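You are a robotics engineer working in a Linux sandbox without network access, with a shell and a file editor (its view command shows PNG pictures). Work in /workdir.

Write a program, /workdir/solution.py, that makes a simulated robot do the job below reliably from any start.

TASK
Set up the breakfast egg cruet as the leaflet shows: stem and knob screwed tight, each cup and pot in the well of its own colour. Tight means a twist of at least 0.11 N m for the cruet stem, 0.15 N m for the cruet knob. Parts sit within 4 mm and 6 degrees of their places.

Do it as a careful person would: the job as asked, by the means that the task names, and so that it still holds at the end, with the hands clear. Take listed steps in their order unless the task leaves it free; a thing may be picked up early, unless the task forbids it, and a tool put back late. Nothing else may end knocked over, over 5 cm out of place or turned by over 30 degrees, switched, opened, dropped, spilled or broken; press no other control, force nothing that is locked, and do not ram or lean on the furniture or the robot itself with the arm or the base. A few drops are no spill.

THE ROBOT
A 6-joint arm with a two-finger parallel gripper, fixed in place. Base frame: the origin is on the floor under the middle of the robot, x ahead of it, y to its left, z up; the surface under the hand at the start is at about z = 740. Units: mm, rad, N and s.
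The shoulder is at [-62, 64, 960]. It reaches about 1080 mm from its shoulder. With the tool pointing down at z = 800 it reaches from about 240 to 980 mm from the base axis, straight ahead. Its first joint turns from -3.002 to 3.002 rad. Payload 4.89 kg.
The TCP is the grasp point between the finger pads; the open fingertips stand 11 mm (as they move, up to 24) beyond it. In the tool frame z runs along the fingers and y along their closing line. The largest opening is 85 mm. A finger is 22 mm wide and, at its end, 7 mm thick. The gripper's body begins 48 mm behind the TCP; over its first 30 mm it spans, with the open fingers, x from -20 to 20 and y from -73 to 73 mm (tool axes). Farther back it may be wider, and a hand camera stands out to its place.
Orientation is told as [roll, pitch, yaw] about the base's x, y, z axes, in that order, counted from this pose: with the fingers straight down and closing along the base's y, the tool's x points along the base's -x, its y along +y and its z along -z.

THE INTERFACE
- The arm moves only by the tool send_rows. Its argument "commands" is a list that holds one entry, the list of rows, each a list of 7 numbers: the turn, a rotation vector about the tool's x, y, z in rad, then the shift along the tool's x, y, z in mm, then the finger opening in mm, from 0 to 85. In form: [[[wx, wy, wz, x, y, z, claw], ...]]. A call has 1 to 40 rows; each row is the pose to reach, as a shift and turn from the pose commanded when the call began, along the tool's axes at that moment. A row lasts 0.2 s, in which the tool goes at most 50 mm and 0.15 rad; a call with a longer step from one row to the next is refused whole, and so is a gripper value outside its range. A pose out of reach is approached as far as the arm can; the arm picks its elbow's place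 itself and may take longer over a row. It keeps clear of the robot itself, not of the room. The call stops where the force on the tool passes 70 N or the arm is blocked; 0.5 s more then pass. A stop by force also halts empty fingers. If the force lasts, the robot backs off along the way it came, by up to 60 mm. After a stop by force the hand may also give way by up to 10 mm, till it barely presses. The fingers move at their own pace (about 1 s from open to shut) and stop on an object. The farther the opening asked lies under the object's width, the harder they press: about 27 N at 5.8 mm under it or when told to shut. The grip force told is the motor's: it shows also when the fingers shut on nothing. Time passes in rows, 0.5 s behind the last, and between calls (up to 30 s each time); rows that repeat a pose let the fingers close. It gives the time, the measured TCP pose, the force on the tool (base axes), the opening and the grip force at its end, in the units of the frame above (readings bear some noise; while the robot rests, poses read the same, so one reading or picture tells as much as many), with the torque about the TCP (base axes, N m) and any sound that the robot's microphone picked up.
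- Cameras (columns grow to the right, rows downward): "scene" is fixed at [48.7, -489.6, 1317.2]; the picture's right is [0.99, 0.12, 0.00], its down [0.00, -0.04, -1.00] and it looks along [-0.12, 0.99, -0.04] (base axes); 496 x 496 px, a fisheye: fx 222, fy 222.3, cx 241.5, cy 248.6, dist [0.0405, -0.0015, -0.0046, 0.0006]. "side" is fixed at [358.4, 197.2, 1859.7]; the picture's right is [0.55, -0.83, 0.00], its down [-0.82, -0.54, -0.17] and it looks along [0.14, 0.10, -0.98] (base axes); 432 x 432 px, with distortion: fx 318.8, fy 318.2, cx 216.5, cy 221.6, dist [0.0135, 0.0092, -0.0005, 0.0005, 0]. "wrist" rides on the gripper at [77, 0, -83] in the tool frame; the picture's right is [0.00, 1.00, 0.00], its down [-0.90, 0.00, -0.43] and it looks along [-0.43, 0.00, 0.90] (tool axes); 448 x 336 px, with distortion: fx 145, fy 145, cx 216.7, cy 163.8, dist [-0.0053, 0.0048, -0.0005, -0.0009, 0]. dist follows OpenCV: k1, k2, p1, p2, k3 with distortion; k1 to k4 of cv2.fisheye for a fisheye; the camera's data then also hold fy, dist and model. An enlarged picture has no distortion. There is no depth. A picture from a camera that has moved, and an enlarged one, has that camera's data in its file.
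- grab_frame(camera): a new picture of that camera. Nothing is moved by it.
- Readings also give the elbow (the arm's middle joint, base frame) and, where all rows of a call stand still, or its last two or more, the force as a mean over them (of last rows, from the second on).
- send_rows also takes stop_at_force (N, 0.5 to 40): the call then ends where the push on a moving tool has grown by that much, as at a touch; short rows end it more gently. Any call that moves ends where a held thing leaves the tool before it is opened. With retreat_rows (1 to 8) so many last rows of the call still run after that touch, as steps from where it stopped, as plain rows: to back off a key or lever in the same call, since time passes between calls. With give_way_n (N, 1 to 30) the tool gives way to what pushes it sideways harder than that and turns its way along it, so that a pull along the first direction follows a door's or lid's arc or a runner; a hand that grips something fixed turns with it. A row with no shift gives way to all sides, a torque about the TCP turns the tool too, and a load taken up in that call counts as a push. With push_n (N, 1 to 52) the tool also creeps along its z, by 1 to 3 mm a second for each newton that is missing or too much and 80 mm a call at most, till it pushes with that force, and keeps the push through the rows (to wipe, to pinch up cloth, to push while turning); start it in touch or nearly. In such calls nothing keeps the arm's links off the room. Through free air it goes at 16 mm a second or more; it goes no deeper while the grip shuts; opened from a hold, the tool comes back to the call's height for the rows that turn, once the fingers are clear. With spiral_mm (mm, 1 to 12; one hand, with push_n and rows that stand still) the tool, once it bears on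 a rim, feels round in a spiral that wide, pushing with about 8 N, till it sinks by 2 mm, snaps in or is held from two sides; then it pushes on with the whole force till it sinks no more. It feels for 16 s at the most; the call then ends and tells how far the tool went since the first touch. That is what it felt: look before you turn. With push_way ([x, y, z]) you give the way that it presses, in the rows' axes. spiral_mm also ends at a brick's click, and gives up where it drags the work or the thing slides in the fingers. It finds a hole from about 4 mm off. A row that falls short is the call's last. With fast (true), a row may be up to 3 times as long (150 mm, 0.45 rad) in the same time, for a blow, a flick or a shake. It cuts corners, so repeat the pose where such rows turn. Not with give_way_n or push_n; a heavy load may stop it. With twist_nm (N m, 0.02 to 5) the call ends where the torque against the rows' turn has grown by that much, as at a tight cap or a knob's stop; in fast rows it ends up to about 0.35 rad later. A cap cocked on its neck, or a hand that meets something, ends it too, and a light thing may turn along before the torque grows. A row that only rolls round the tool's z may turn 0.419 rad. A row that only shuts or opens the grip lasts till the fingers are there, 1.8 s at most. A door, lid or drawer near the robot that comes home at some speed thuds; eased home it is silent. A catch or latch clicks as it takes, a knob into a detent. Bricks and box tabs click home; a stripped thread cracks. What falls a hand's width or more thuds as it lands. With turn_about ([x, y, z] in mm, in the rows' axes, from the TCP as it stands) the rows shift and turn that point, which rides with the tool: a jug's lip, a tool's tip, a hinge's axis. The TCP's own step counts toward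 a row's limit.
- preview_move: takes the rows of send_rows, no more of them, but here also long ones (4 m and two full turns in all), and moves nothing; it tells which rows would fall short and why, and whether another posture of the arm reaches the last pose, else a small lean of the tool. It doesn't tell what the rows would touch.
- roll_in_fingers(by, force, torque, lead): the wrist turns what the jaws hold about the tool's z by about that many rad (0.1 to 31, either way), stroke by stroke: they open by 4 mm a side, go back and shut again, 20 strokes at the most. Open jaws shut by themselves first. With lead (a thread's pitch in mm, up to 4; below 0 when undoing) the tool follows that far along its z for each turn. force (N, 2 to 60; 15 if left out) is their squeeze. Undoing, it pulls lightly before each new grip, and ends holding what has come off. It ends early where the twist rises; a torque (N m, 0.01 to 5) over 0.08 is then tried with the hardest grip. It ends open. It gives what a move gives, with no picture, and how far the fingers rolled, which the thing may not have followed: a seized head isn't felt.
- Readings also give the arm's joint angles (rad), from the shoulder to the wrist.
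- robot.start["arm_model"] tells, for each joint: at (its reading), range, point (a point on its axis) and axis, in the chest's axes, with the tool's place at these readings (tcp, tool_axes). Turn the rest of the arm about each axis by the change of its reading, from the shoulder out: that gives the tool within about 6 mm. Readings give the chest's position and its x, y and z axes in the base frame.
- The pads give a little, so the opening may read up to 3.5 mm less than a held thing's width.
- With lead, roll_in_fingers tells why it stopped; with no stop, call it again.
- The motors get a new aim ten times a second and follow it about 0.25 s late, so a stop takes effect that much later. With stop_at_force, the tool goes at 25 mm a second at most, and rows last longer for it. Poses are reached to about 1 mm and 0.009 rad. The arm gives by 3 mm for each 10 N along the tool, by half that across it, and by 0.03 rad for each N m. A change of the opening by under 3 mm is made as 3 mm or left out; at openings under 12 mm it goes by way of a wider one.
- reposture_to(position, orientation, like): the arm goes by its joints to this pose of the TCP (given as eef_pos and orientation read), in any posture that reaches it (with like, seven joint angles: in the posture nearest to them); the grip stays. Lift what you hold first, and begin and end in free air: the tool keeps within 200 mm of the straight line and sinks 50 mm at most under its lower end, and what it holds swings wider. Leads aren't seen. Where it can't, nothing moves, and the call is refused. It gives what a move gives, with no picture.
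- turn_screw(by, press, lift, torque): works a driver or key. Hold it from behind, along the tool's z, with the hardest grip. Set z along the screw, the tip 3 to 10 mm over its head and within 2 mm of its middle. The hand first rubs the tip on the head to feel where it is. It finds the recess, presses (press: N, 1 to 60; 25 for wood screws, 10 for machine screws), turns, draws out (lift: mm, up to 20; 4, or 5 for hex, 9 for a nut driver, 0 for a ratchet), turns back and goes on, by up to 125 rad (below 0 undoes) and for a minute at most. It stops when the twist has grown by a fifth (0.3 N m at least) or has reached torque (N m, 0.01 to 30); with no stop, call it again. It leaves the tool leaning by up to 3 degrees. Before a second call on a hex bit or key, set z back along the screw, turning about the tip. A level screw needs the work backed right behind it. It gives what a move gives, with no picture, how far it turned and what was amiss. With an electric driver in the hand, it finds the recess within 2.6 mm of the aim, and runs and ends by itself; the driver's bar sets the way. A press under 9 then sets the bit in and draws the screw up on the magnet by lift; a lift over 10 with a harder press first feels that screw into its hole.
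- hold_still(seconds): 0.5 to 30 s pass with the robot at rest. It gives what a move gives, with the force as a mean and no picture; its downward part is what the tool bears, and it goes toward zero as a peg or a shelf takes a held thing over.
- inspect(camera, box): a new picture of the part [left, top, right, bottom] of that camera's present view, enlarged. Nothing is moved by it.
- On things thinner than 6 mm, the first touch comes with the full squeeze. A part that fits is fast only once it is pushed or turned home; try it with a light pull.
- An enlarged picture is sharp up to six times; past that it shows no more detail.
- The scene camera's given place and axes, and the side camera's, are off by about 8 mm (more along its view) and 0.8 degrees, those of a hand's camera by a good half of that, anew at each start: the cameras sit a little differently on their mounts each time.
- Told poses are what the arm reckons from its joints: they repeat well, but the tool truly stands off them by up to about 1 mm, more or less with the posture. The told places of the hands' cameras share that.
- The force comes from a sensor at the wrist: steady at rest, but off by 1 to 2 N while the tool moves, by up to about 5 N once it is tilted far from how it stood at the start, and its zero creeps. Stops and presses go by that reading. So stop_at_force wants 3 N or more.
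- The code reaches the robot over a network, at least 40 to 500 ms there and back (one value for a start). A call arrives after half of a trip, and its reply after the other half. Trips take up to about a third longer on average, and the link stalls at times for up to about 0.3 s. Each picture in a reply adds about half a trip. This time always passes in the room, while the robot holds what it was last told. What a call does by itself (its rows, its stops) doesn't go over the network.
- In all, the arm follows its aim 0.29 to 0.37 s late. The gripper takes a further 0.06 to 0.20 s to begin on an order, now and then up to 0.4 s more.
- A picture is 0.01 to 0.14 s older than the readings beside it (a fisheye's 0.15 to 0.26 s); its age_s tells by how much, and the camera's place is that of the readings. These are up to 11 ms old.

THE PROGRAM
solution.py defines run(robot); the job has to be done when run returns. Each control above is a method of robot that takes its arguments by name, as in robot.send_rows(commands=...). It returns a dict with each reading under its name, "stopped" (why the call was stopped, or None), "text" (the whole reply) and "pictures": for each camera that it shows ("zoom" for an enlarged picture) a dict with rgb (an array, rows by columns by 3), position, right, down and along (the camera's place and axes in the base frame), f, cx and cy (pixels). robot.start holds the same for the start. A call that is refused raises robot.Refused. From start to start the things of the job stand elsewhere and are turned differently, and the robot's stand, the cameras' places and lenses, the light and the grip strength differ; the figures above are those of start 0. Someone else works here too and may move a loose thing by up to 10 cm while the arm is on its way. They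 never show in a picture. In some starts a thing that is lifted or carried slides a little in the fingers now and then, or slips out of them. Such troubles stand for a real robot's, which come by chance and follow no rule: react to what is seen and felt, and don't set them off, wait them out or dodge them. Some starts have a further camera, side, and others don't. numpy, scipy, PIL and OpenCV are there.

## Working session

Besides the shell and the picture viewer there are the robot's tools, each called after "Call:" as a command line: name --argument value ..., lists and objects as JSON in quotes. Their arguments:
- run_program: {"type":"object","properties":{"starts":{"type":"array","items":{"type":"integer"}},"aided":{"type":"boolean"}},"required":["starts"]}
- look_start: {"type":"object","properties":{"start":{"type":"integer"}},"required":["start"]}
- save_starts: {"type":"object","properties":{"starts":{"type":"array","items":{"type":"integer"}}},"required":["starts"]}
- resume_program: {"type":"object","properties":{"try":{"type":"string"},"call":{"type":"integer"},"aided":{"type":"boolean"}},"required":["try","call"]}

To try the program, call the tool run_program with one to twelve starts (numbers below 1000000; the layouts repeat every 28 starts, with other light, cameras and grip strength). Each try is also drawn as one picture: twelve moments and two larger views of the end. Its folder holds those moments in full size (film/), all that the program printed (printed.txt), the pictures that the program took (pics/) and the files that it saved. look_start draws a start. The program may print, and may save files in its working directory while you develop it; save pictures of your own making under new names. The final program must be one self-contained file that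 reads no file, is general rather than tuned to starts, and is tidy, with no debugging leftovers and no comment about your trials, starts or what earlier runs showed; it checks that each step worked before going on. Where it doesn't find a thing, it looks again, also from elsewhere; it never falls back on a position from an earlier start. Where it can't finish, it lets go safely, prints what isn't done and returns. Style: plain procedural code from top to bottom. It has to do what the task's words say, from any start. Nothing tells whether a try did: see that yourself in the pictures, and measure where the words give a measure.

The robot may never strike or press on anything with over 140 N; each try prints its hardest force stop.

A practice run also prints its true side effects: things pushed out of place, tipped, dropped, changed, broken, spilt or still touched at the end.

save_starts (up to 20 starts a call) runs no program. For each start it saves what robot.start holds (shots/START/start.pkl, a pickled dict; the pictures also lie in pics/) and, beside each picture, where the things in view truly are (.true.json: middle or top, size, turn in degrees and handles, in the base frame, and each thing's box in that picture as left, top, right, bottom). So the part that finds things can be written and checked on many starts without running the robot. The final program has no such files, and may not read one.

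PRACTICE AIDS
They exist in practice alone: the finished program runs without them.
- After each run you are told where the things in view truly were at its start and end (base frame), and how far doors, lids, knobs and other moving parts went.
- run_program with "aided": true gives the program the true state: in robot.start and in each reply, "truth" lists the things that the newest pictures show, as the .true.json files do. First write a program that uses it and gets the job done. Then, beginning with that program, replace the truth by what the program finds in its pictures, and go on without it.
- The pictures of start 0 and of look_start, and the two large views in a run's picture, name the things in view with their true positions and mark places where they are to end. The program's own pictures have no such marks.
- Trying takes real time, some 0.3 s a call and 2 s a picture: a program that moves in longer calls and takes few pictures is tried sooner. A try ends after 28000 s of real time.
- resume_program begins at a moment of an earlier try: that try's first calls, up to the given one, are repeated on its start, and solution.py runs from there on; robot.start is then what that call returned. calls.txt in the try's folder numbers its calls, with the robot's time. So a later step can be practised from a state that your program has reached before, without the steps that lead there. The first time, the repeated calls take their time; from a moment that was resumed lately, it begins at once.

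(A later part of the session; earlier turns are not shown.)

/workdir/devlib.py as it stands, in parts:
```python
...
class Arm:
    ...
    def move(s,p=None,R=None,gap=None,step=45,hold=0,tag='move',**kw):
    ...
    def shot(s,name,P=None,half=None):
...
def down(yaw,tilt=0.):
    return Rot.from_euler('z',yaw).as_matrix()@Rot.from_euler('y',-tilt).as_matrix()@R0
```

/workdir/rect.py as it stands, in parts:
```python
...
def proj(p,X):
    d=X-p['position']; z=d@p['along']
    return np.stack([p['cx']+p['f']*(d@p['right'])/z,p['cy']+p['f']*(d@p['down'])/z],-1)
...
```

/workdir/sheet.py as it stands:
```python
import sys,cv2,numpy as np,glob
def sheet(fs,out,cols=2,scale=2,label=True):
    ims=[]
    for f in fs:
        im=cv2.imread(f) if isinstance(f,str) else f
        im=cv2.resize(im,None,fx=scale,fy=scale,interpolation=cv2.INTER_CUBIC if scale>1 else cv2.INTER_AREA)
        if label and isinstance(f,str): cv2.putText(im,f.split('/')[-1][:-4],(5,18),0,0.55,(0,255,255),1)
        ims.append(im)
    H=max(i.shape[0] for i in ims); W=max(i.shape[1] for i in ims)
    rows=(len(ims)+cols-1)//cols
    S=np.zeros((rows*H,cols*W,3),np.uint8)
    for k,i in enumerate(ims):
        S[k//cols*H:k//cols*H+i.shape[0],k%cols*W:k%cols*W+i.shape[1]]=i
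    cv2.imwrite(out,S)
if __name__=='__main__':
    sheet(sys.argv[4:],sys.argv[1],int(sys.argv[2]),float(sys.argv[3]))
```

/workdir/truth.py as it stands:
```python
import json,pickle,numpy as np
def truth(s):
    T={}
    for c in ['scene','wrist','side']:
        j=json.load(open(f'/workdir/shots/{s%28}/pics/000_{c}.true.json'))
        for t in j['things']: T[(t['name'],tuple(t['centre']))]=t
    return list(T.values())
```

View /workdir/v/a.png

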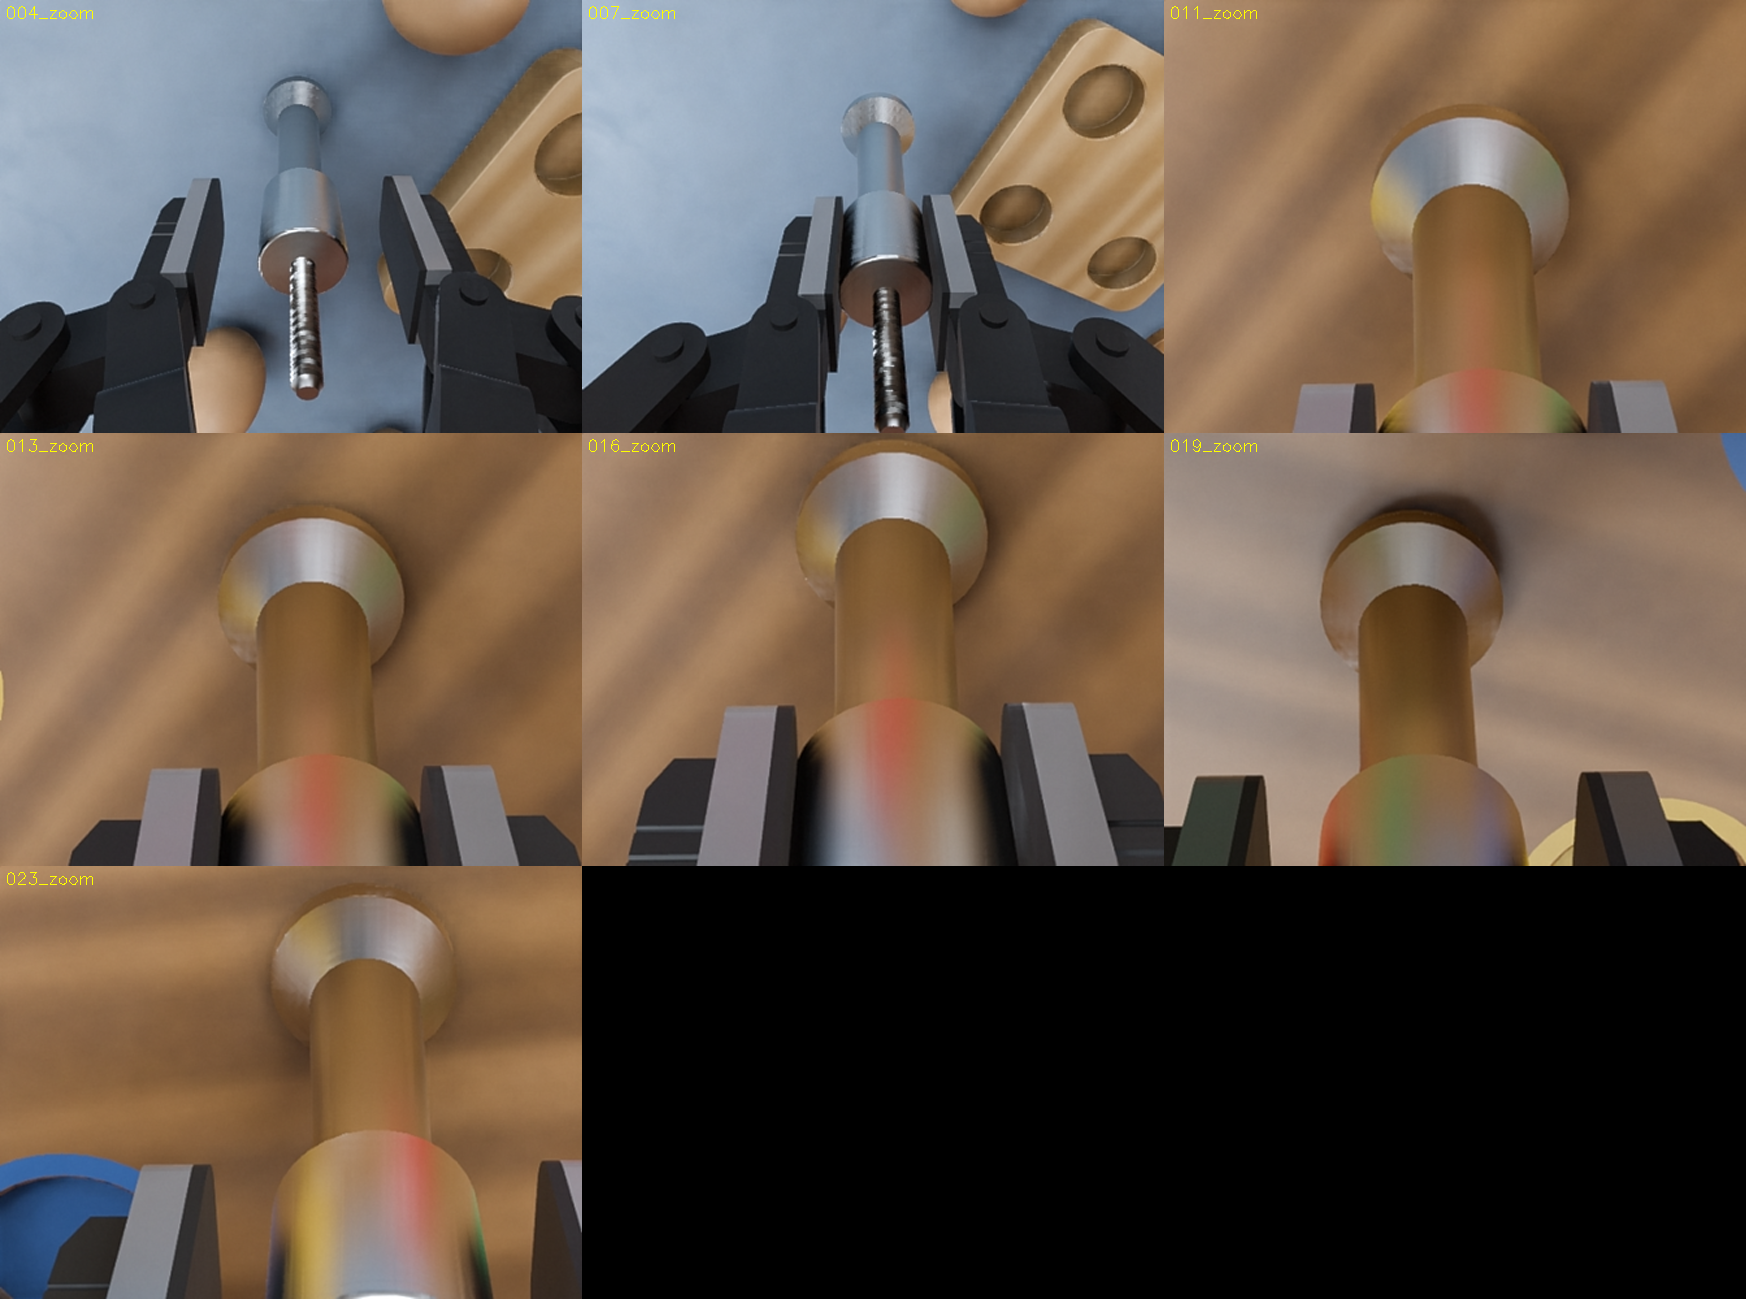

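```bash
cd /workdir; cat > solution.py <<'E'
import sys; sys.path.insert(0,'/workdir')
from devlib import *
import io, contextlib
def run(robot):
    with contextlib.redirect_stdout(io.StringIO()):
        go(robot)
    print('done')
def go(robot):
    a=Arm(robot)
    def box(name,b):
        r=robot.inspect(camera='wrist',box=b); a.shots.append((name,r['pictures']['zoom'],a.last['eef_pos'],a.last['orientation']))
    b=np.array([t for t in robot.start['truth'] if t['name']=='cruet base'][0]['centre'],float)
    az=np.arctan2(b[1],b[0]-60)
    e=np.array([np.cos(az),np.sin(az),0]); t=np.array([-e[1],e[0],0])
    a.move(np.array([60,0,1150])+e*520,down(az,0.25),hold=1); a.shot('over')
    for k,da in enumerate((-0.75,-0.25,0.25,0.75)):
        q=az+0.1+da
        a.move([60+700*np.cos(q-0.12),700*np.sin(q-0.12),1130],down(q+np.pi/2),hold=1)
        a.shot('st%d'%k)
        box('st%d_a'%k,[60,20,284,188]); box('st%d_b'%k,[160,20,384,188])
    for k,(dy,z) in enumerate(((1.7,960),(0,960),(-1.7,960),(-1.7,890),(0,890),(1.7,890))):
        R=down(az+dy)
        a.move(np.array([b[0],b[1],z])-R[:,0]*20,R,hold=1)
        a.shot('cal%d'%k,[b[0],b[1],758],125)
    print('x')
    pickle.dump(a.shots,open('shots.pkl','wb'))
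E
```

```text
(no output)
```

Call:
run_program --starts '[0,5,8,10,14,15]' --aided true

```text
start 0: the program ran to its end; ended at 37 s after 30 calls; force stops 0; side effects: none; picture: runs/007_start0/film.png
truly, at the start (base frame, mm): cruet base middle [450.0, 327.0, 755.0], turned -53.0 degrees; spoon ring middle [890.0, 212.0, 750.0], turned 164.0 degrees; red egg cup middle [243.0, 508.0, 763.0], turned 47.0 degrees; boiled egg middle [734.0, -16.0, 768.0], turned 37.0 degrees; egg spoon middle [373.0, 724.0, 812.0], turned -68.0 degrees; yellow egg cup middle [288.0, 794.0, 763.0], turned 148.0 degrees; boiled egg middle [671.0, 343.0, 768.0], turned -127.0 degrees; egg spoon middle [393.0, 674.0, 812.0], turned -68.0 degrees; green egg cup middle [294.0, 597.0, 763.0], turned 51.0 degrees; boiled egg middle [574.0, 124.0, 768.0], turned -102.0 degrees; egg spoon middle [413.0, 624.0, 812.0], turned -68.0 degrees; blue egg cup middle [614.0, 424.0, 763.0], turned -117.0 degrees; boiled egg middle [852.0, 46.0, 768.0], turned 40.0 degrees; egg spoon middle [434.0, 574.0, 812.0], turned -68.0 degrees; salt pot middle [156.0, 474.0, 770.0], turned 99.0 degrees; pepper pot middle [527.0, 780.0, 770.0], turned -124.0 degrees
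truly, at the end (base frame, mm): cruet base middle [450.0, 327.0, 755.0], turned -53.0 degrees; spoon ring middle [890.0, 212.0, 750.0], turned 164.0 degrees; red egg cup middle [243.0, 508.0, 763.0], turned 47.0 degrees; boiled egg middle [734.0, -16.0, 768.0], turned 37.0 degrees; egg spoon middle [373.0, 724.0, 812.0], turned -68.0 degrees; yellow egg cup middle [288.0, 794.0, 763.0], turned 148.0 degrees; boiled egg middle [671.0, 343.0, 768.0], turned -127.0 degrees; egg spoon middle [393.0, 674.0, 812.0], turned -68.0 degrees; green egg cup middle [294.0, 597.0, 763.0], turned 51.0 degrees; boiled egg middle [574.0, 124.0, 768.0], turned -102.0 degrees; egg spoon middle [413.0, 624.0, 812.0], turned -68.0 degrees; blue egg cup middle [614.0, 424.0, 763.0], turned -117.0 degrees; boiled egg middle [852.0, 46.0, 768.0], turned 40.0 degrees; egg spoon middle [434.0, 574.0, 812.0], turned -68.0 degrees; salt pot middle [156.0, 474.0, 770.0], turned 99.0 degrees; pepper pot middle [527.0, 780.0, 770.0], turned -124.0 degrees
done

start 5: the program ran to its end; ended at 35 s after 30 calls; force stops 0; side effects: none; picture: runs/007_start5/film.png
truly, at the start (base frame, mm): cruet base middle [605.0, -280.0, 755.0], turned -90.0 degrees; spoon ring middle [778.0, -734.0, 750.0], turned -50.0 degrees; red egg cup middle [610.0, -58.0, 763.0], turned 12.0 degrees; boiled egg middle [407.0, -454.0, 768.0], turned -91.0 degrees; egg spoon middle [894.0, 42.0, 812.0], turned -119.0 degrees; yellow egg cup middle [721.0, 235.0, 763.0], turned -162.0 degrees; boiled egg middle [490.0, -519.0, 768.0], turned -90.0 degrees; egg spoon middle [867.0, -5.0, 812.0], turned -119.0 degrees; green egg cup middle [741.0, -211.0, 763.0], turned -143.0 degrees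; boiled egg middle [578.0, -746.0, 768.0], turned -65.0 degrees; egg spoon middle [841.0, -52.0, 812.0], turned -119.0 degrees; blue egg cup middle [700.0, -90.0, 763.0], turned 83.0 degrees; boiled egg middle [506.0, -605.0, 768.0], turned -167.0 degrees; egg spoon middle [814.0, -99.0, 812.0], turned -119.0 degrees; salt pot middle [437.0, -43.0, 770.0], turned 71.0 degrees; pepper pot middle [730.0, 111.0, 770.0], turned 29.0 degrees
truly, at the end (base frame, mm): cruet base middle [605.0, -280.0, 755.0], turned -90.0 degrees; spoon ring middle [778.0, -734.0, 750.0], turned -50.0 degrees; red egg cup middle [610.0, -58.0, 763.0], turned 12.0 degrees; boiled egg middle [407.0, -454.0, 768.0], turned -91.0 degrees; egg spoon middle [894.0, 42.0, 812.0], turned -119.0 degrees; yellow egg cup middle [721.0, 235.0, 763.0], turned -162.0 degrees; boiled egg middle [490.0, -519.0, 768.0], turned -90.0 degrees; egg spoon middle [867.0, -5.0, 812.0], turned -119.0 degrees; green egg cup middle [741.0, -211.0, 763.0], turned -143.0 degrees; boiled egg middle [578.0, -746.0, 768.0], turned -65.0 degrees; egg spoon middle [841.0, -52.0, 812.0], turned -119.0 degrees; blue egg cup middle [700.0, -90.0, 763.0], turned 83.0 degrees; boiled egg middle [506.0, -605.0, 768.0], turned -167.0 degrees; egg spoon middle [814.0, -99.0, 812.0], turned -119.0 degrees; salt pot middle [437.0, -43.0, 770.0], turned 71.0 degrees; pepper pot middle [730.0, 111.0, 770.0], turned 29.0 degrees
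done

start 8: the program ran to its end; ended at 41 s after 30 calls; force stops 0; side effects: none; picture: runs/007_start8/film.png
truly, at the start (base frame, mm): cruet base middle [612.0, 347.0, 755.0], turned 40.0 degrees; spoon ring middle [1048.0, 336.0, 750.0], turned -57.0 degrees; red egg cup middle [387.0, 775.0, 763.0], turned -39.0 degrees; boiled egg middle [696.0, 202.0, 768.0], turned -26.0 degrees; egg spoon middle [498.0, 782.0, 812.0], turned -45.0 degrees; yellow egg cup middle [640.0, 814.0, 763.0], turned -77.0 degrees; boiled egg middle [985.0, 210.0, 768.0], turned 131.0 degrees; egg spoon middle [536.0, 744.0, 812.0], turned -45.0 degrees; green egg cup middle [569.0, 516.0, 763.0], turned 77.0 degrees; boiled egg middle [1091.0, 240.0, 768.0], turned 166.0 degrees; egg spoon middle [574.0, 706.0, 812.0], turned -45.0 degrees; blue egg cup middle [382.0, 522.0, 763.0], turned 71.0 degrees; boiled egg middle [706.0, 91.0, 768.0], turned -167.0 degrees; egg spoon middle [612.0, 668.0, 812.0], turned -45.0 degrees; salt pot middle [286.0, 799.0, 770.0], turned -122.0 degrees; pepper pot middle [435.0, 592.0, 770.0], turned -174.0 degrees
truly, at the end (base frame, mm): cruet base middle [612.0, 347.0, 755.0], turned 40.0 degrees; spoon ring middle [1048.0, 336.0, 750.0], turned -57.0 degrees; red egg cup middle [387.0, 775.0, 763.0], turned -39.0 degrees; boiled egg middle [696.0, 202.0, 768.0], turned -26.0 degrees; egg spoon middle [498.0, 782.0, 812.0], turned -45.0 degrees; yellow egg cup middle [640.0, 814.0, 763.0], turned -77.0 degrees; boiled egg middle [985.0, 210.0, 768.0], turned 131.0 degrees; egg spoon middle [536.0, 744.0, 812.0], turned -45.0 degrees; green egg cup middle [569.0, 516.0, 763.0], turned 77.0 degrees; boiled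 egg middle [1091.0, 240.0, 768.0], turned 166.0 degrees; egg spoon middle [574.0, 706.0, 812.0], turned -45.0 degrees; blue egg cup middle [382.0, 522.0, 763.0], turned 71.0 degrees; boiled egg middle [706.0, 91.0, 768.0], turned -167.0 degrees; egg spoon middle [612.0, 668.0, 812.0], turned -45.0 degrees; salt pot middle [286.0, 799.0, 770.0], turned -122.0 degrees; pepper pot middle [435.0, 592.0, 770.0], turned -174.0 degrees
done

start 10: the program ran to its end; ended at 37 s after 30 calls; force stops 0; side effects: none; picture: runs/007_start10/film.png
truly, at the start (base frame, mm): cruet base middle [699.0, 366.0, 755.0], turned -44.0 degrees; spoon ring middle [1083.0, 295.0, 750.0], turned 26.0 degrees; red egg cup middle [765.0, 505.0, 763.0], turned -138.0 degrees; boiled egg middle [713.0, 79.0, 768.0], turned -168.0 degrees; egg spoon middle [462.0, 695.0, 812.0], turned -30.0 degrees; yellow egg cup middle [521.0, 276.0, 763.0], turned 20.0 degrees; boiled egg middle [1075.0, 100.0, 768.0], turned -162.0 degrees; egg spoon middle [508.0, 668.0, 812.0], turned -30.0 degrees; green egg cup middle [690.0, 570.0, 763.0], turned -112.0 degrees; boiled egg middle [778.0, 5.0, 768.0], turned 89.0 degrees; egg spoon middle [555.0, 641.0, 812.0], turned -30.0 degrees; blue egg cup middle [380.0, 730.0, 763.0], turned -118.0 degrees; boiled egg middle [856.0, 395.0, 768.0], turned -144.0 degrees; egg spoon middle [602.0, 614.0, 812.0], turned -30.0 degrees; salt pot middle [612.0, 711.0, 770.0], turned -104.0 degrees; pepper pot middle [420.0, 461.0, 770.0], turned -14.0 degrees
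truly, at the end (base frame, mm): cruet base middle [699.0, 366.0, 755.0], turned -44.0 degrees; spoon ring middle [1083.0, 295.0, 750.0], turned 26.0 degrees; red egg cup middle [765.0, 505.0, 763.0], turned -138.0 degrees; boiled egg middle [713.0, 79.0, 768.0], turned -168.0 degrees; egg spoon middle [462.0, 695.0, 812.0], turned -30.0 degrees; yellow egg cup middle [521.0, 276.0, 763.0], turned 20.0 degrees; boiled egg middle [1075.0, 100.0, 768.0], turned -162.0 degrees; egg spoon middle [508.0, 668.0, 812.0], turned -30.0 degrees; green egg cup middle [690.0, 570.0, 763.0], turned -112.0 degrees; boiled egg middle [778.0, 5.0, 768.0], turned 89.0 degrees; egg spoon middle [555.0, 641.0, 812.0], turned -30.0 degrees; blue egg cup middle [380.0, 730.0, 763.0], turned -118.0 degrees; boiled egg middle [856.0, 395.0, 768.0], turned -144.0 degrees; egg spoon middle [602.0, 614.0, 812.0], turned -30.0 degrees; salt pot middle [612.0, 711.0, 770.0], turned -104.0 degrees; pepper pot middle [420.0, 461.0, 770.0], turned -14.0 degrees
done

start 14: the program ran to its end; ended at 39 s after 30 calls; force stops 0; side effects: none; picture: runs/007_start14/film.png
truly, at the start (base frame, mm): cruet base middle [591.0, 495.0, 755.0], turned 34.0 degrees; spoon ring middle [936.0, 408.0, 750.0], turned -22.0 degrees; red egg cup middle [499.0, 629.0, 763.0], turned -160.0 degrees; boiled egg middle [659.0, 307.0, 768.0], turned -144.0 degrees; egg spoon middle [462.0, 818.0, 812.0], turned -45.0 degrees; yellow egg cup middle [349.0, 548.0, 763.0], turned 38.0 degrees; boiled egg middle [554.0, 249.0, 768.0], turned 138.0 degrees; egg spoon middle [500.0, 779.0, 812.0], turned -45.0 degrees; green egg cup middle [263.0, 747.0, 763.0], turned 117.0 degrees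; boiled egg middle [711.0, 100.0, 768.0], turned -70.0 degrees; egg spoon middle [539.0, 741.0, 812.0], turned -45.0 degrees; blue egg cup middle [294.0, 633.0, 763.0], turned -140.0 degrees; boiled egg middle [772.0, 447.0, 768.0], turned 107.0 degrees; egg spoon middle [577.0, 703.0, 812.0], turned -45.0 degrees; salt pot middle [588.0, 867.0, 770.0], turned -154.0 degrees; pepper pot middle [374.0, 721.0, 770.0], turned -13.0 degrees
truly, at the end (base frame, mm): cruet base middle [591.0, 495.0, 755.0], turned 34.0 degrees; spoon ring middle [936.0, 408.0, 750.0], turned -22.0 degrees; red egg cup middle [499.0, 629.0, 763.0], turned -160.0 degrees; boiled egg middle [659.0, 307.0, 768.0], turned -144.0 degrees; egg spoon middle [462.0, 818.0, 812.0], turned -45.0 degrees; yellow egg cup middle [349.0, 548.0, 763.0], turned 38.0 degrees; boiled egg middle [554.0, 249.0, 768.0], turned 138.0 degrees; egg spoon middle [500.0, 779.0, 812.0], turned -45.0 degrees; green egg cup middle [263.0, 747.0, 763.0], turned 117.0 degrees; boiled egg middle [711.0, 100.0, 768.0], turned -70.0 degrees; egg spoon middle [539.0, 741.0, 812.0], turned -45.0 degrees; blue egg cup middle [294.0, 633.0, 763.0], turned -140.0 degrees; boiled egg middle [772.0, 447.0, 768.0], turned 107.0 degrees; egg spoon middle [577.0, 703.0, 812.0], turned -45.0 degrees; salt pot middle [588.0, 867.0, 770.0], turned -154.0 degrees; pepper pot middle [374.0, 721.0, 770.0], turned -13.0 degrees
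done

start 15: the program ran to its end; ended at 51 s after 30 calls; force stops 0; side effects: none; picture: runs/007_start15/film.png
truly, at the start (base frame, mm): cruet base middle [518.0, 310.0, 755.0], turned -42.0 degrees; spoon ring middle [954.0, 106.0, 750.0], turned 45.0 degrees; red egg cup middle [332.0, 411.0, 763.0], turned -89.0 degrees; boiled egg middle [685.0, 474.0, 768.0], turned 174.0 degrees; egg spoon middle [323.0, 665.0, 812.0], turned -39.0 degrees; yellow egg cup middle [246.0, 517.0, 763.0], turned -68.0 degrees; boiled egg middle [701.0, 118.0, 768.0], turned -147.0 degrees; egg spoon middle [365.0, 631.0, 812.0], turned -39.0 degrees; green egg cup middle [522.0, 510.0, 763.0], turned 12.0 degrees; boiled egg middle [780.0, 347.0, 768.0], turned -75.0 degrees; egg spoon middle [407.0, 598.0, 812.0], turned -39.0 degrees; blue egg cup middle [242.0, 718.0, 763.0], turned 112.0 degrees; boiled egg middle [851.0, 280.0, 768.0], turned 74.0 degrees; egg spoon middle [449.0, 564.0, 812.0], turned -39.0 degrees; salt pot middle [110.0, 584.0, 770.0], turned -143.0 degrees; pepper pot middle [412.0, 788.0, 770.0], turned -17.0 degrees
truly, at the end (base frame, mm): cruet base middle [518.0, 310.0, 755.0], turned -42.0 degrees; spoon ring middle [954.0, 106.0, 750.0], turned 45.0 degrees; red egg cup middle [332.0, 411.0, 763.0], turned -89.0 degrees; boiled egg middle [685.0, 474.0, 768.0], turned 174.0 degrees; egg spoon middle [323.0, 665.0, 812.0], turned -39.0 degrees; yellow egg cup middle [246.0, 517.0, 763.0], turned -68.0 degrees; boiled egg middle [701.0, 118.0, 768.0], turned -147.0 degrees; egg spoon middle [365.0, 631.0, 812.0], turned -39.0 degrees; green egg cup middle [522.0, 510.0, 763.0], turned 12.0 degrees; boiled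 egg middle [780.0, 347.0, 768.0], turned -75.0 degrees; egg spoon middle [407.0, 598.0, 812.0], turned -39.0 degrees; blue egg cup middle [242.0, 718.0, 763.0], turned 112.0 degrees; boiled egg middle [851.0, 280.0, 768.0], turned 74.0 degrees; egg spoon middle [449.0, 564.0, 812.0], turned -39.0 degrees; salt pot middle [110.0, 584.0, 770.0], turned -143.0 degrees; pepper pot middle [412.0, 788.0, 770.0], turned -17.0 degrees
done
```

```bash
cd /workdir; ls -la --time-style=full-iso runs/*/printed.txt runs/*/solution.py | tail -14
```

```text
-rw-r--r-- 1 agent agent 3922 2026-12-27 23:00:27.365039975 +0000 runs/006_start0/printed.txt
-rw-r--r-- 1 agent agent 1243 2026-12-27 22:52:11.239608911 +0000 runs/006_start0/solution.py
-rw-r--r-- 1 agent agent    5 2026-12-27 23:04:56.041049795 +0000 runs/007_start0/printed.txt
-rw-r--r-- 1 agent agent 1189 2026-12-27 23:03:12.445357040 +0000 runs/007_start0/solution.py
-rw-r--r-- 1 agent agent    5 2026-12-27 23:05:29.977051035 +0000 runs/007_start10/printed.txt
-rw-r--r-- 1 agent agent 1189 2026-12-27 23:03:56.946942607 +0000 runs/007_start10/solution.py
-rw-r--r-- 1 agent agent    5 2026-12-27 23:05:02.009050013 +0000 runs/007_start14/printed.txt
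-rw-r--r-- 1 agent agent 1189 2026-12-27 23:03:14.061961103 +0000 runs/007_start14/solution.py
-rw-r--r-- 1 agent agent    5 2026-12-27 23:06:01.625052192 +0000 runs/007_start15/printed.txt
-rw-r--r-- 1 agent agent 1189 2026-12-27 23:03:57.253024049 +0000 runs/007_start15/solution.py
-rw-r--r-- 1 agent agent    5 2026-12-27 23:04:50.553049594 +0000 runs/007_start5/printed.txt
-rw-r--r-- 1 agent agent 1189 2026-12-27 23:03:15.540953735 +0000 runs/007_start5/solution.py
-rw-r--r-- 1 agent agent    5 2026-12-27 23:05:08.241050241 +0000 runs/007_start8/printed.txt
-rw-r--r-- 1 agent agent 1189 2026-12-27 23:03:16.278230951 +0000 runs/007_start8/solution.py
```

```bash
cd /workdir; python3 - <<'E'
import pickle
from sheet import sheet
S=pickle.load(open('runs/007_start10/shots.pkl','rb'))
sheet([p['rgb'][...,::-1].copy() for n,p,*_ in S if n!='x'][:16],'v/a.png',4,1)
E
```

```text
(no output)
```

View /workdir/v/a.png

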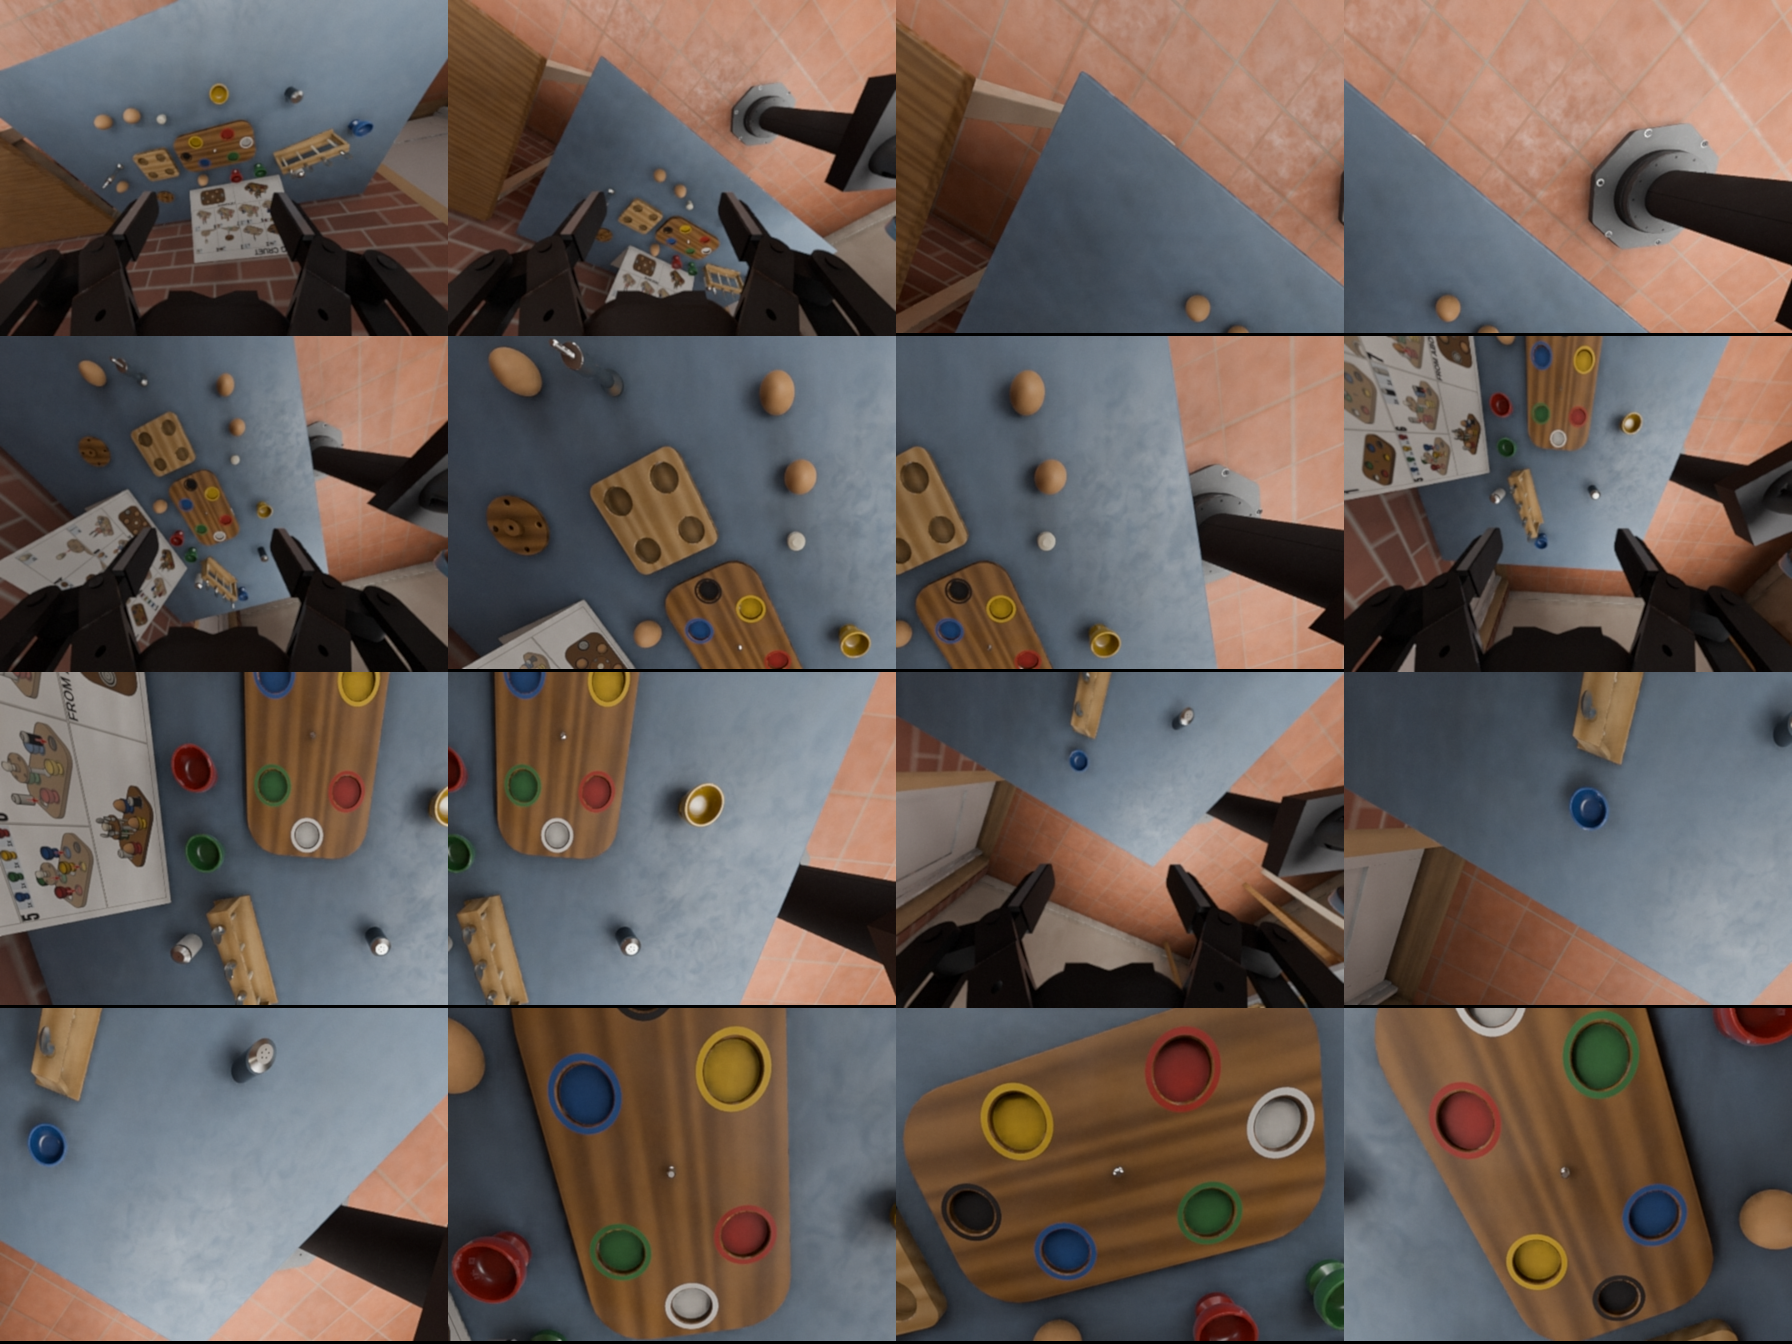

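```bash
cd /workdir; cat > calib_dev.py <<'E'
import pickle,numpy as np,cv2,sys
from scipy.spatial.transform import Rotation as Rot
from scipy.optimize import least_squares
from scipy.ndimage import map_coordinates
from truth import truth
from sheet import sheet
def cam(p,c):
    A=np.array([p['right'],p['down'],p['along']]).T
    U,_,V=np.linalg.svd(A); A=U@V
    return p['position']+A@c[:3], A@Rot.from_rotvec(c[3:6]).as_matrix()
def proj(p,X,c):
    o,A=cam(p,c); q=(X-o)@A
    return q[...,:2]/q[...,2:]*p['f']+[p['cx'],p['cy']]
W0=np.array([[58,-50],[58,50],[-58,50],[-58,-50],[-115,0],[115,0.]]); RO=np.array([24.5]*4+[22.5]*2)
th=np.linspace(0,2*np.pi,48,endpoint=False); C=np.stack([np.cos(th),np.sin(th)],1)
def pts(b,W,ro,z=758,dr=0):
    c,s=np.cos(b[2]),np.sin(b[2]); L=(W[:,None]+(ro[:,None,None]+dr)*C).reshape(-1,2)
    return np.c_[L@np.array([[c,s],[-s,c]])+b[:2],np.full(len(L),z)]
def samp(im,uv): return cv2.remap(im,uv[...,0].astype(np.float32),uv[...,1].astype(np.float32),cv2.INTER_LINEAR,borderMode=cv2.BORDER_REPLICATE)
def edges(p,uv,n,reach):
    im=cv2.GaussianBlur(p['rgb'].astype(np.float32),(0,0),0.8)
    t=np.arange(-reach-.5,reach+.51,.25); P=samp(im,uv[:,None]+t[None,:,None]*n[:,None])
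    g=np.linalg.norm(P[:,4:]-P[:,:-4],axis=2); t=t[2:-2]; k=g.argmax(1); ok=(k>0)&(k<len(t)-1)
    w=np.clip(g-0.6*g.max(1,keepdims=True),0,None)*(abs(t[None]-t[k][:,None])<2.1); d=(w*t).sum(1)/(w.sum(1)+1e-9)
    h,w_=im.shape[:2]; ok&=(uv[:,0]>4)&(uv[:,0]<w_-5)&(uv[:,1]>4)&(uv[:,1]<h-5)&(g.max(1)>3)
    return uv+d[:,None]*n,ok
def observe(p,b,W,RO):
    c=np.zeros(6)
    im=cv2.GaussianBlur(p['rgb'].astype(np.float32),(0,0),1.5)
    best=None
    uv=proj(p,pts(b,W,RO),c); n=proj(p,pts(b,W,RO,dr=1),c)-uv; n/=np.linalg.norm(n,axis=1,keepdims=True)
    G=np.stack(np.meshgrid(np.arange(-20,21,1.),np.arange(-20,21,1.)),-1).reshape(-1,1,2)
    sc=np.minimum(np.linalg.norm(samp(im,uv+n+G)-samp(im,uv-n+G),axis=2),25).sum(1)
    uv=uv+G[sc.argmax()]
    for reach in (4,2.5):
        e,ok=edges(p,uv,n,reach)
        H=least_squares(lambda h:(((uv+np.c_[uv/200-1,np.ones(len(uv))]@h.reshape(3,2)-e)*n).sum(1))[ok],np.zeros(6),loss='cauchy',f_scale=.5).x
        uv=uv+np.c_[uv/200-1,np.ones(len(uv))]@H.reshape(3,2)
    e,ok=edges(p,uv,n,2.5)
    return e,n,ok
if __name__=='__main__':
  for s in (0,5,8,10,14,15):
    S=[p for n,p,*_ in pickle.load(open(f'runs/007_start{s}/shots.pkl','rb')) if n.startswith('cal')]
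    t=[t for t in truth(s) if t['name']=='cruet base'][0]; b=np.array([*t['centre'][:2],np.radians(t['yaw'])])
    O=[observe(p,b,W0,RO) for p in S]
    def un(x): 
        a,bb,cc,r1,r2=x[9:14]
        return x[:6],x[6:9],np.array([[a,-bb],[a,bb],[-a,bb],[-a,-bb],[-cc,0],[cc,0]]),np.array([r1]*4+[r2]*2)
    def res(x,split=False):
        c,b,W,ro=un(x); r=[((proj(p,pts(b,W,ro),c)-e)*n).sum(1)[ok] for p,(e,n,ok) in zip(S,O)]
        return r if split else np.concatenate(r)
    x=least_squares(res,np.r_[np.zeros(6),b,58,50,115,24.5,22.5],loss='cauchy',f_scale=.5,x_scale=[1,1,1,.01,.01,.01,1,1,.01,1,1,1,1,1]).x
    print(s,x[:3].round(2),np.degrees(x[3:6]).round(2),'base',(x[6:8]-b[:2]).round(2),np.degrees(x[8]-b[2]).round(2),x[9:].round(2),[np.median(abs(r)).round(2) for r in res(x,True)])
E
python3 calib_dev.py
```

```text
0 [-25.81   4.13   2.43] [ -0.81  10.58 -20.98] base [ 0.26 -0.16] 23.52 [ 57.98  49.98 115.92  24.63  22.65] [np.float64(0.11), np.float64(0.14), np.float64(0.11), np.float64(0.14), np.float64(0.16), np.float64(0.11)]
5 [12.89  1.83  4.35] [-0.15 -4.99 10.39] base [0.47 0.29] -11.55 [ 57.94  49.95 115.87  24.61  22.67] [np.float64(0.23), np.float64(0.14), np.float64(0.11), np.float64(0.17), np.float64(0.11), np.float64(0.12)]
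8 [-6.73  0.34  4.55] [-0.    2.69 -6.21] base [0.15 0.85] 7.12 [ 57.92  49.93 115.79  24.61  22.57] [np.float64(0.13), np.float64(0.12), np.float64(0.19), np.float64(0.18), np.float64(0.17), np.float64(0.14)]
10 [-38.8   16.14  -5.49] [ -0.48  19.64 -42.44] base [-0.68 -1.01] 46.61 [ 61.02  52.18 122.19  25.16  22.7 ] [np.float64(1.6), np.float64(1.44), np.float64(1.79), np.float64(0.94), np.float64(1.27), np.float64(1.02)]
14 [ 2.34 -1.16  0.36] [ 0.02 -0.65  0.78] base [ 0.12 -0.49] -0.6 [ 57.95  49.97 115.8   24.64  22.57] [np.float64(0.2), np.float64(0.18), np.float64(0.26), np.float64(0.26), np.float64(0.19), np.float64(0.24)]
15 [-2.13 -2.54 -0.74] [-0.05  1.03 -2.15] base [0.77 0.17] 2.62 [ 57.89  49.93 115.82  24.61  22.67] [np.float64(0.11), np.float64(0.13), np.float64(0.18), np.float64(0.13), np.float64(0.15), np.float64(0.12)]
```

```bash
cd /workdir; mkdir -p src; cat > src/a_head.py <<'E'
"""Sets up the egg cruet: stem, spoon ring, knob, cups, pots, eggs and spoons, in the leaflet's order.

All seeing is done with the hand camera, which is first calibrated on the base's painted wells.
Parts are found by fitting their outlines to picture edges. Units: mm, rad, N.
"""
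import cv2
import numpy as np
from scipy.optimize import least_squares
from scipy.spatial.transform import Rotation

TABLE = 740.0
UP = np.array([0.0, 0.0, 1.0])

# The cruet's parts. A profile lists (radius, height) from the foot to the top.
DECK = 18.0
WELL_FLOOR = 11.0
WELLS = {"yellow": (58, -50), "blue": (58, 50), "green": (-58, 50), "red": (-58, -50),
         "salt": (-116, 0), "pepper": (116, 0)}
PROFILES = {
    "stem": [(0, 0), (14, 0), (14, 4), (8, 13), (7, 60), (11, 64), (11, 90), (3, 90), (3, 120), (0, 120)],
    "ring": [(0, 0), (43, 0), (43, 8), (11, 8), (11, 20), (0, 20)],
    "knob": [(0, 0), (9, 0), (8, 8), (13, 12), (13, 24), (6, 28), (0, 28)],
    "cup": [(0, 0), (17, 0), (17, 7), (9.5, 14), (9.5, 16), (19, 23), (23.5, 29), (25, 36), (25, 46), (0, 46)],
    "pot": [(0, 0), (16, 0), (16, 54), (10, 60), (0, 60)],
    "egg": [(0, 0), (7, 0), (13, 4), (18, 10), (20.7, 17), (21.5, 24), (20.5, 32), (17.5, 41), (13, 49), (7, 54), (0, 55.5)],
    "spoon": [(0, 0), (3.5, 0), (3.5, 70), (6.5, 70), (6.5, 80), (3, 88), (0, 88)],
}
E
cat > src/b_vision.py <<'E'


# ---------------------------------------------------------------- geometry

def unit(v):
    return v / np.maximum(np.linalg.norm(v, axis=-1, keepdims=True), 1e-9)


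def turn(rotvec):
    return Rotation.from_rotvec(rotvec).as_matrix()


def heading(angle):
    return np.stack([np.cos(angle), np.sin(angle), np.zeros_like(angle, dtype=float)], -1)


def wrap(angle, period=2 * np.pi):
    return (angle + period / 2) % period - period / 2


def project(view, points):
    q = (points - view["eye"]) @ view["axes"]
    return q[..., :2] / np.maximum(q[..., 2:], 1.0) * view["f"] + view["centre"]


def sample(image, uv):
    flat = uv.reshape(-1, 2).astype(np.float32)
    count = len(flat)
    flat = np.concatenate([flat, np.zeros((-count % 1024, 2), np.float32)]).reshape(-1, 1024, 2)
    values = cv2.remap(image, flat, None, cv2.INTER_LINEAR, borderMode=cv2.BORDER_REPLICATE)
    return values.reshape(-1, *image.shape[2:])[:count].reshape(uv.shape[:-1] + image.shape[2:])


def in_picture(view, uv, margin=3):
    height, width = view["rgb"].shape[:2]
    return ((uv > margin) & (uv < [width - 1 - margin, height - 1 - margin])).all(-1)


def mount(view, correction):
    """The view with its camera's place corrected by (shift, turn) in the camera's own axes."""
    return dict(view, eye=view["told_eye"] + view["told_axes"] @ correction[:3],
                axes=view["told_axes"] @ turn(correction[3:]))


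def make_view(picture, correction):
    left, _, right = np.linalg.svd(np.column_stack([picture["right"], picture["down"], picture["along"]]))
    rgb = picture["rgb"]
    view = {"rgb": rgb, "f": picture["f"], "centre": np.array([picture["cx"], picture["cy"]]),
            "told_eye": np.array(picture["position"], float), "told_axes": left @ right}
    return mount(view, correction)


# ---------------------------------------------------------------- outlines
# An outline is an array of rows (point, tangent, outward direction), 9 numbers each.

def circle(centre, radius, count=48):
    out = heading(np.linspace(0, 2 * np.pi, count, endpoint=False))
    return np.hstack([np.asarray(centre, float) + radius * out, np.cross(UP, out), out])


def moved(outline, place, axes):
    result = (outline.reshape(-1, 3, 3) @ axes.T).reshape(-1, 9)
    result[:, :3] += place
    return result


def hidden_by(profile, points, eye):
    """Which points a body of revolution, standing at the origin, hides from the eye."""
    radii, heights = np.array(profile[1:-1], float).T
    way = unit(eye - points)
    trail = points[:, None] + way[:, None] * np.geomspace(1.5, 150, 40)[:, None]
    room = np.interp(trail[..., 2], heights + 1e-3 * np.arange(len(heights)), radii, left=-1, right=-1)
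    return (np.hypot(trail[..., 0], trail[..., 1]) < room - 0.35).any(1)


def revolved(profile, eye, spacing):
    """The silhouette and visible creases of a body of revolution that stands at the origin."""
    corners = np.array(profile, float)
    runs = np.diff(corners, axis=0)
    normals = unit(runs[:, ::-1] * [1, -1])
    distance, bearing = max(np.hypot(eye[0], eye[1]), 1e-6), np.arctan2(eye[1], eye[0])
    rows = []
    for start, run, (nr, nz) in zip(corners, runs, normals):
        cosine = (nr * start[0] + nz * (start[1] - eye[2])) / (nr * distance) if nr > 1e-6 else 2
        if abs(cosine) < 1:
            count = max(1, int(np.linalg.norm(run) / spacing))
            along = start + (np.arange(count)[:, None] + 0.5) / count * run
            for out in heading(bearing + np.arccos(cosine) * np.array([1, -1])):
                rest = np.r_[unit(run[0] * out + run[1] * UP), nr * out + nz * UP]
                rows.append(np.hstack([along[:, :1] * out + along[:, 1:] * UP, np.tile(rest, (count, 1))]))
    for (radius, height), below, above in zip(corners[1:-1], normals[:-1], normals[1:]):
        ring = circle([0, 0, height], radius, max(12, int(2 * np.pi * radius / spacing)))
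        sides = [n[0] * ring[:, 6:] + n[1] * UP for n in (below, above)]
        faces = [((eye - ring[:, :3]) * side).sum(1) > 0 for side in sides]
        convex = below[0] * above[1] - below[1] * above[0] > 0
        sharp = below @ above < 0.8
        ring[:, 6:] = unit(sides[0] + sides[1])
        rows.append(ring[(faces[0] & faces[1] & sharp) | ((faces[0] ^ faces[1]) & convex)])
    rows = np.vstack(rows)
    return rows[~hidden_by(profile, rows[:, :3], eye)]


def wells_outline():
    return np.vstack([circle([*at, DECK], 22.6 if name in ("salt", "pepper") else 24.6)
                      for name, at in WELLS.items()])


def flatten(view, outline):
    """Picture places and outward unit normals of an outline."""
    uv = project(view, outline[:, :3])
    along = unit(project(view, outline[:, :3] + 0.2 * outline[:, 3:6]) - uv)
    across = along[:, ::-1] * [1, -1]
    side = ((project(view, outline[:, :3] + 0.2 * outline[:, 6:]) - uv) * across).sum(1)
    return uv, across * np.where(side < 0, -1, 1)[:, None]
E
cat > dv.py <<'E'
import glob,pickle,json
src=''.join(open(f).read() for f in sorted(glob.glob('/workdir/src/*.py')))
exec(compile(src,'solution_src','exec'))
from truth import truth
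from sheet import sheet
def draw(view,outlines,scale=2,col=(0,255,0),im=None):
    if im is None: im=cv2.resize(view['rgb'][...,::-1],None,fx=scale,fy=scale,interpolation=cv2.INTER_CUBIC)
    for o in outlines:
        for u in (project(view,o[:,:3])+.5)*scale-.5:
            if abs(u).max()<5000: cv2.circle(im,tuple((u*16).astype(int).tolist()),14,col,-1,cv2.LINE_AA,4)
    return im
def shots(run): return {n:p for n,p,*_ in pickle.load(open(f'/workdir/runs/{run}/shots.pkl','rb'))}
E
cat > t1.py <<'E'
from dv import *
import calib_dev as cd
s=0
D=shots('007_start0'); D5=shots('005_start0')
t=[t for t in truth(s) if t['name']=='cruet base'][0]; b=np.array([*t['centre'][:2],np.radians(t['yaw'])])
W=np.array(list(WELLS.values()),float); RO=np.array([24.6]*4+[22.6]*2)
S=[D[n] for n in D if n.startswith('cal') or n in('st1_a','st1_b','st2_a','st2_b')]+[D5['well']]+[shots('004_start0')['base']]
O=[cd.observe(p,b,W,RO) for p in S]
for fz in (0,1):
  def res(x,split=False):
    r=[((cd.proj(p,cd.pts(x[6:9],W,RO,z=758+x[9]*fz),x[:6])-e)*n).sum(1)[ok] for p,(e,n,ok) in zip(S,O)]
    return r if split else np.concatenate(r+[x[:3]/4,x[3:6]/.008])
  x=least_squares(res,np.r_[np.zeros(6),b,0],loss='cauchy',f_scale=.5,x_scale=[1,1,1,.01,.01,.01,1,1,.01,1]).x
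  print(x[:3].round(2),np.degrees(x[3:6]).round(2),x[6:8],np.degrees(x[8]),x[9],[(len(r),np.median(abs(r)).round(2)) for r in res(x,True) if len(r)])
  if fz==0: c=x[:6]
np.save('c0.npy',c)
ims=[]
for n,k,at in (('stem','stem',(611,62,740)),('stemfoot','stem',(611,62,740)),('stemtop','stem',(611,62,740)),('egg','egg',(574,124,740)),('knob','knob',(637,247,740)),('ring','ring',(890,212,740)),('cup','cup',(243,508,740)),('salt','pot',(156,474,740)),('spoon','spoon',(413,624,754))):
    v=make_view(D5[n],c); at=np.array(at,float)
    ims.append(draw(v,[moved(revolved(PROFILES[k],v['eye']-at,1.5),at,np.eye(3))],1.4)[::-1,::-1])
sheet(ims,'v/a.png',3,1)
E
python3 t1.py
```

```text
[-2.93 -1.42 -0.41] [-0.94  0.23  0.69] [450.14066536 326.79236265] -53.49412550658182 0.0 [(102, np.float64(0.38)), (184, np.float64(1.94)), (80, np.float64(2.7)), (236, np.float64(0.28)), (253, np.float64(0.17)), (288, np.float64(0.25)), (252, np.float64(0.16)), (250, np.float64(0.16)), (288, np.float64(0.23)), (251, np.float64(0.15)), (133, np.float64(0.99)), (288, np.float64(0.17))]
[-2.7  -0.93 -1.06] [-0.91  0.19  0.67] [450.14393957 326.7720504 ] -53.49001483403523 0.8099123033078385 [(102, np.float64(0.33)), (184, np.float64(2.1)), (80, np.float64(2.71)), (236, np.float64(0.22)), (253, np.float64(0.16)), (288, np.float64(0.24)), (252, np.float64(0.17)), (250, np.float64(0.11)), (288, np.float64(0.2)), (251, np.float64(0.14)), (133, np.float64(0.95)), (288, np.float64(0.14))]
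```

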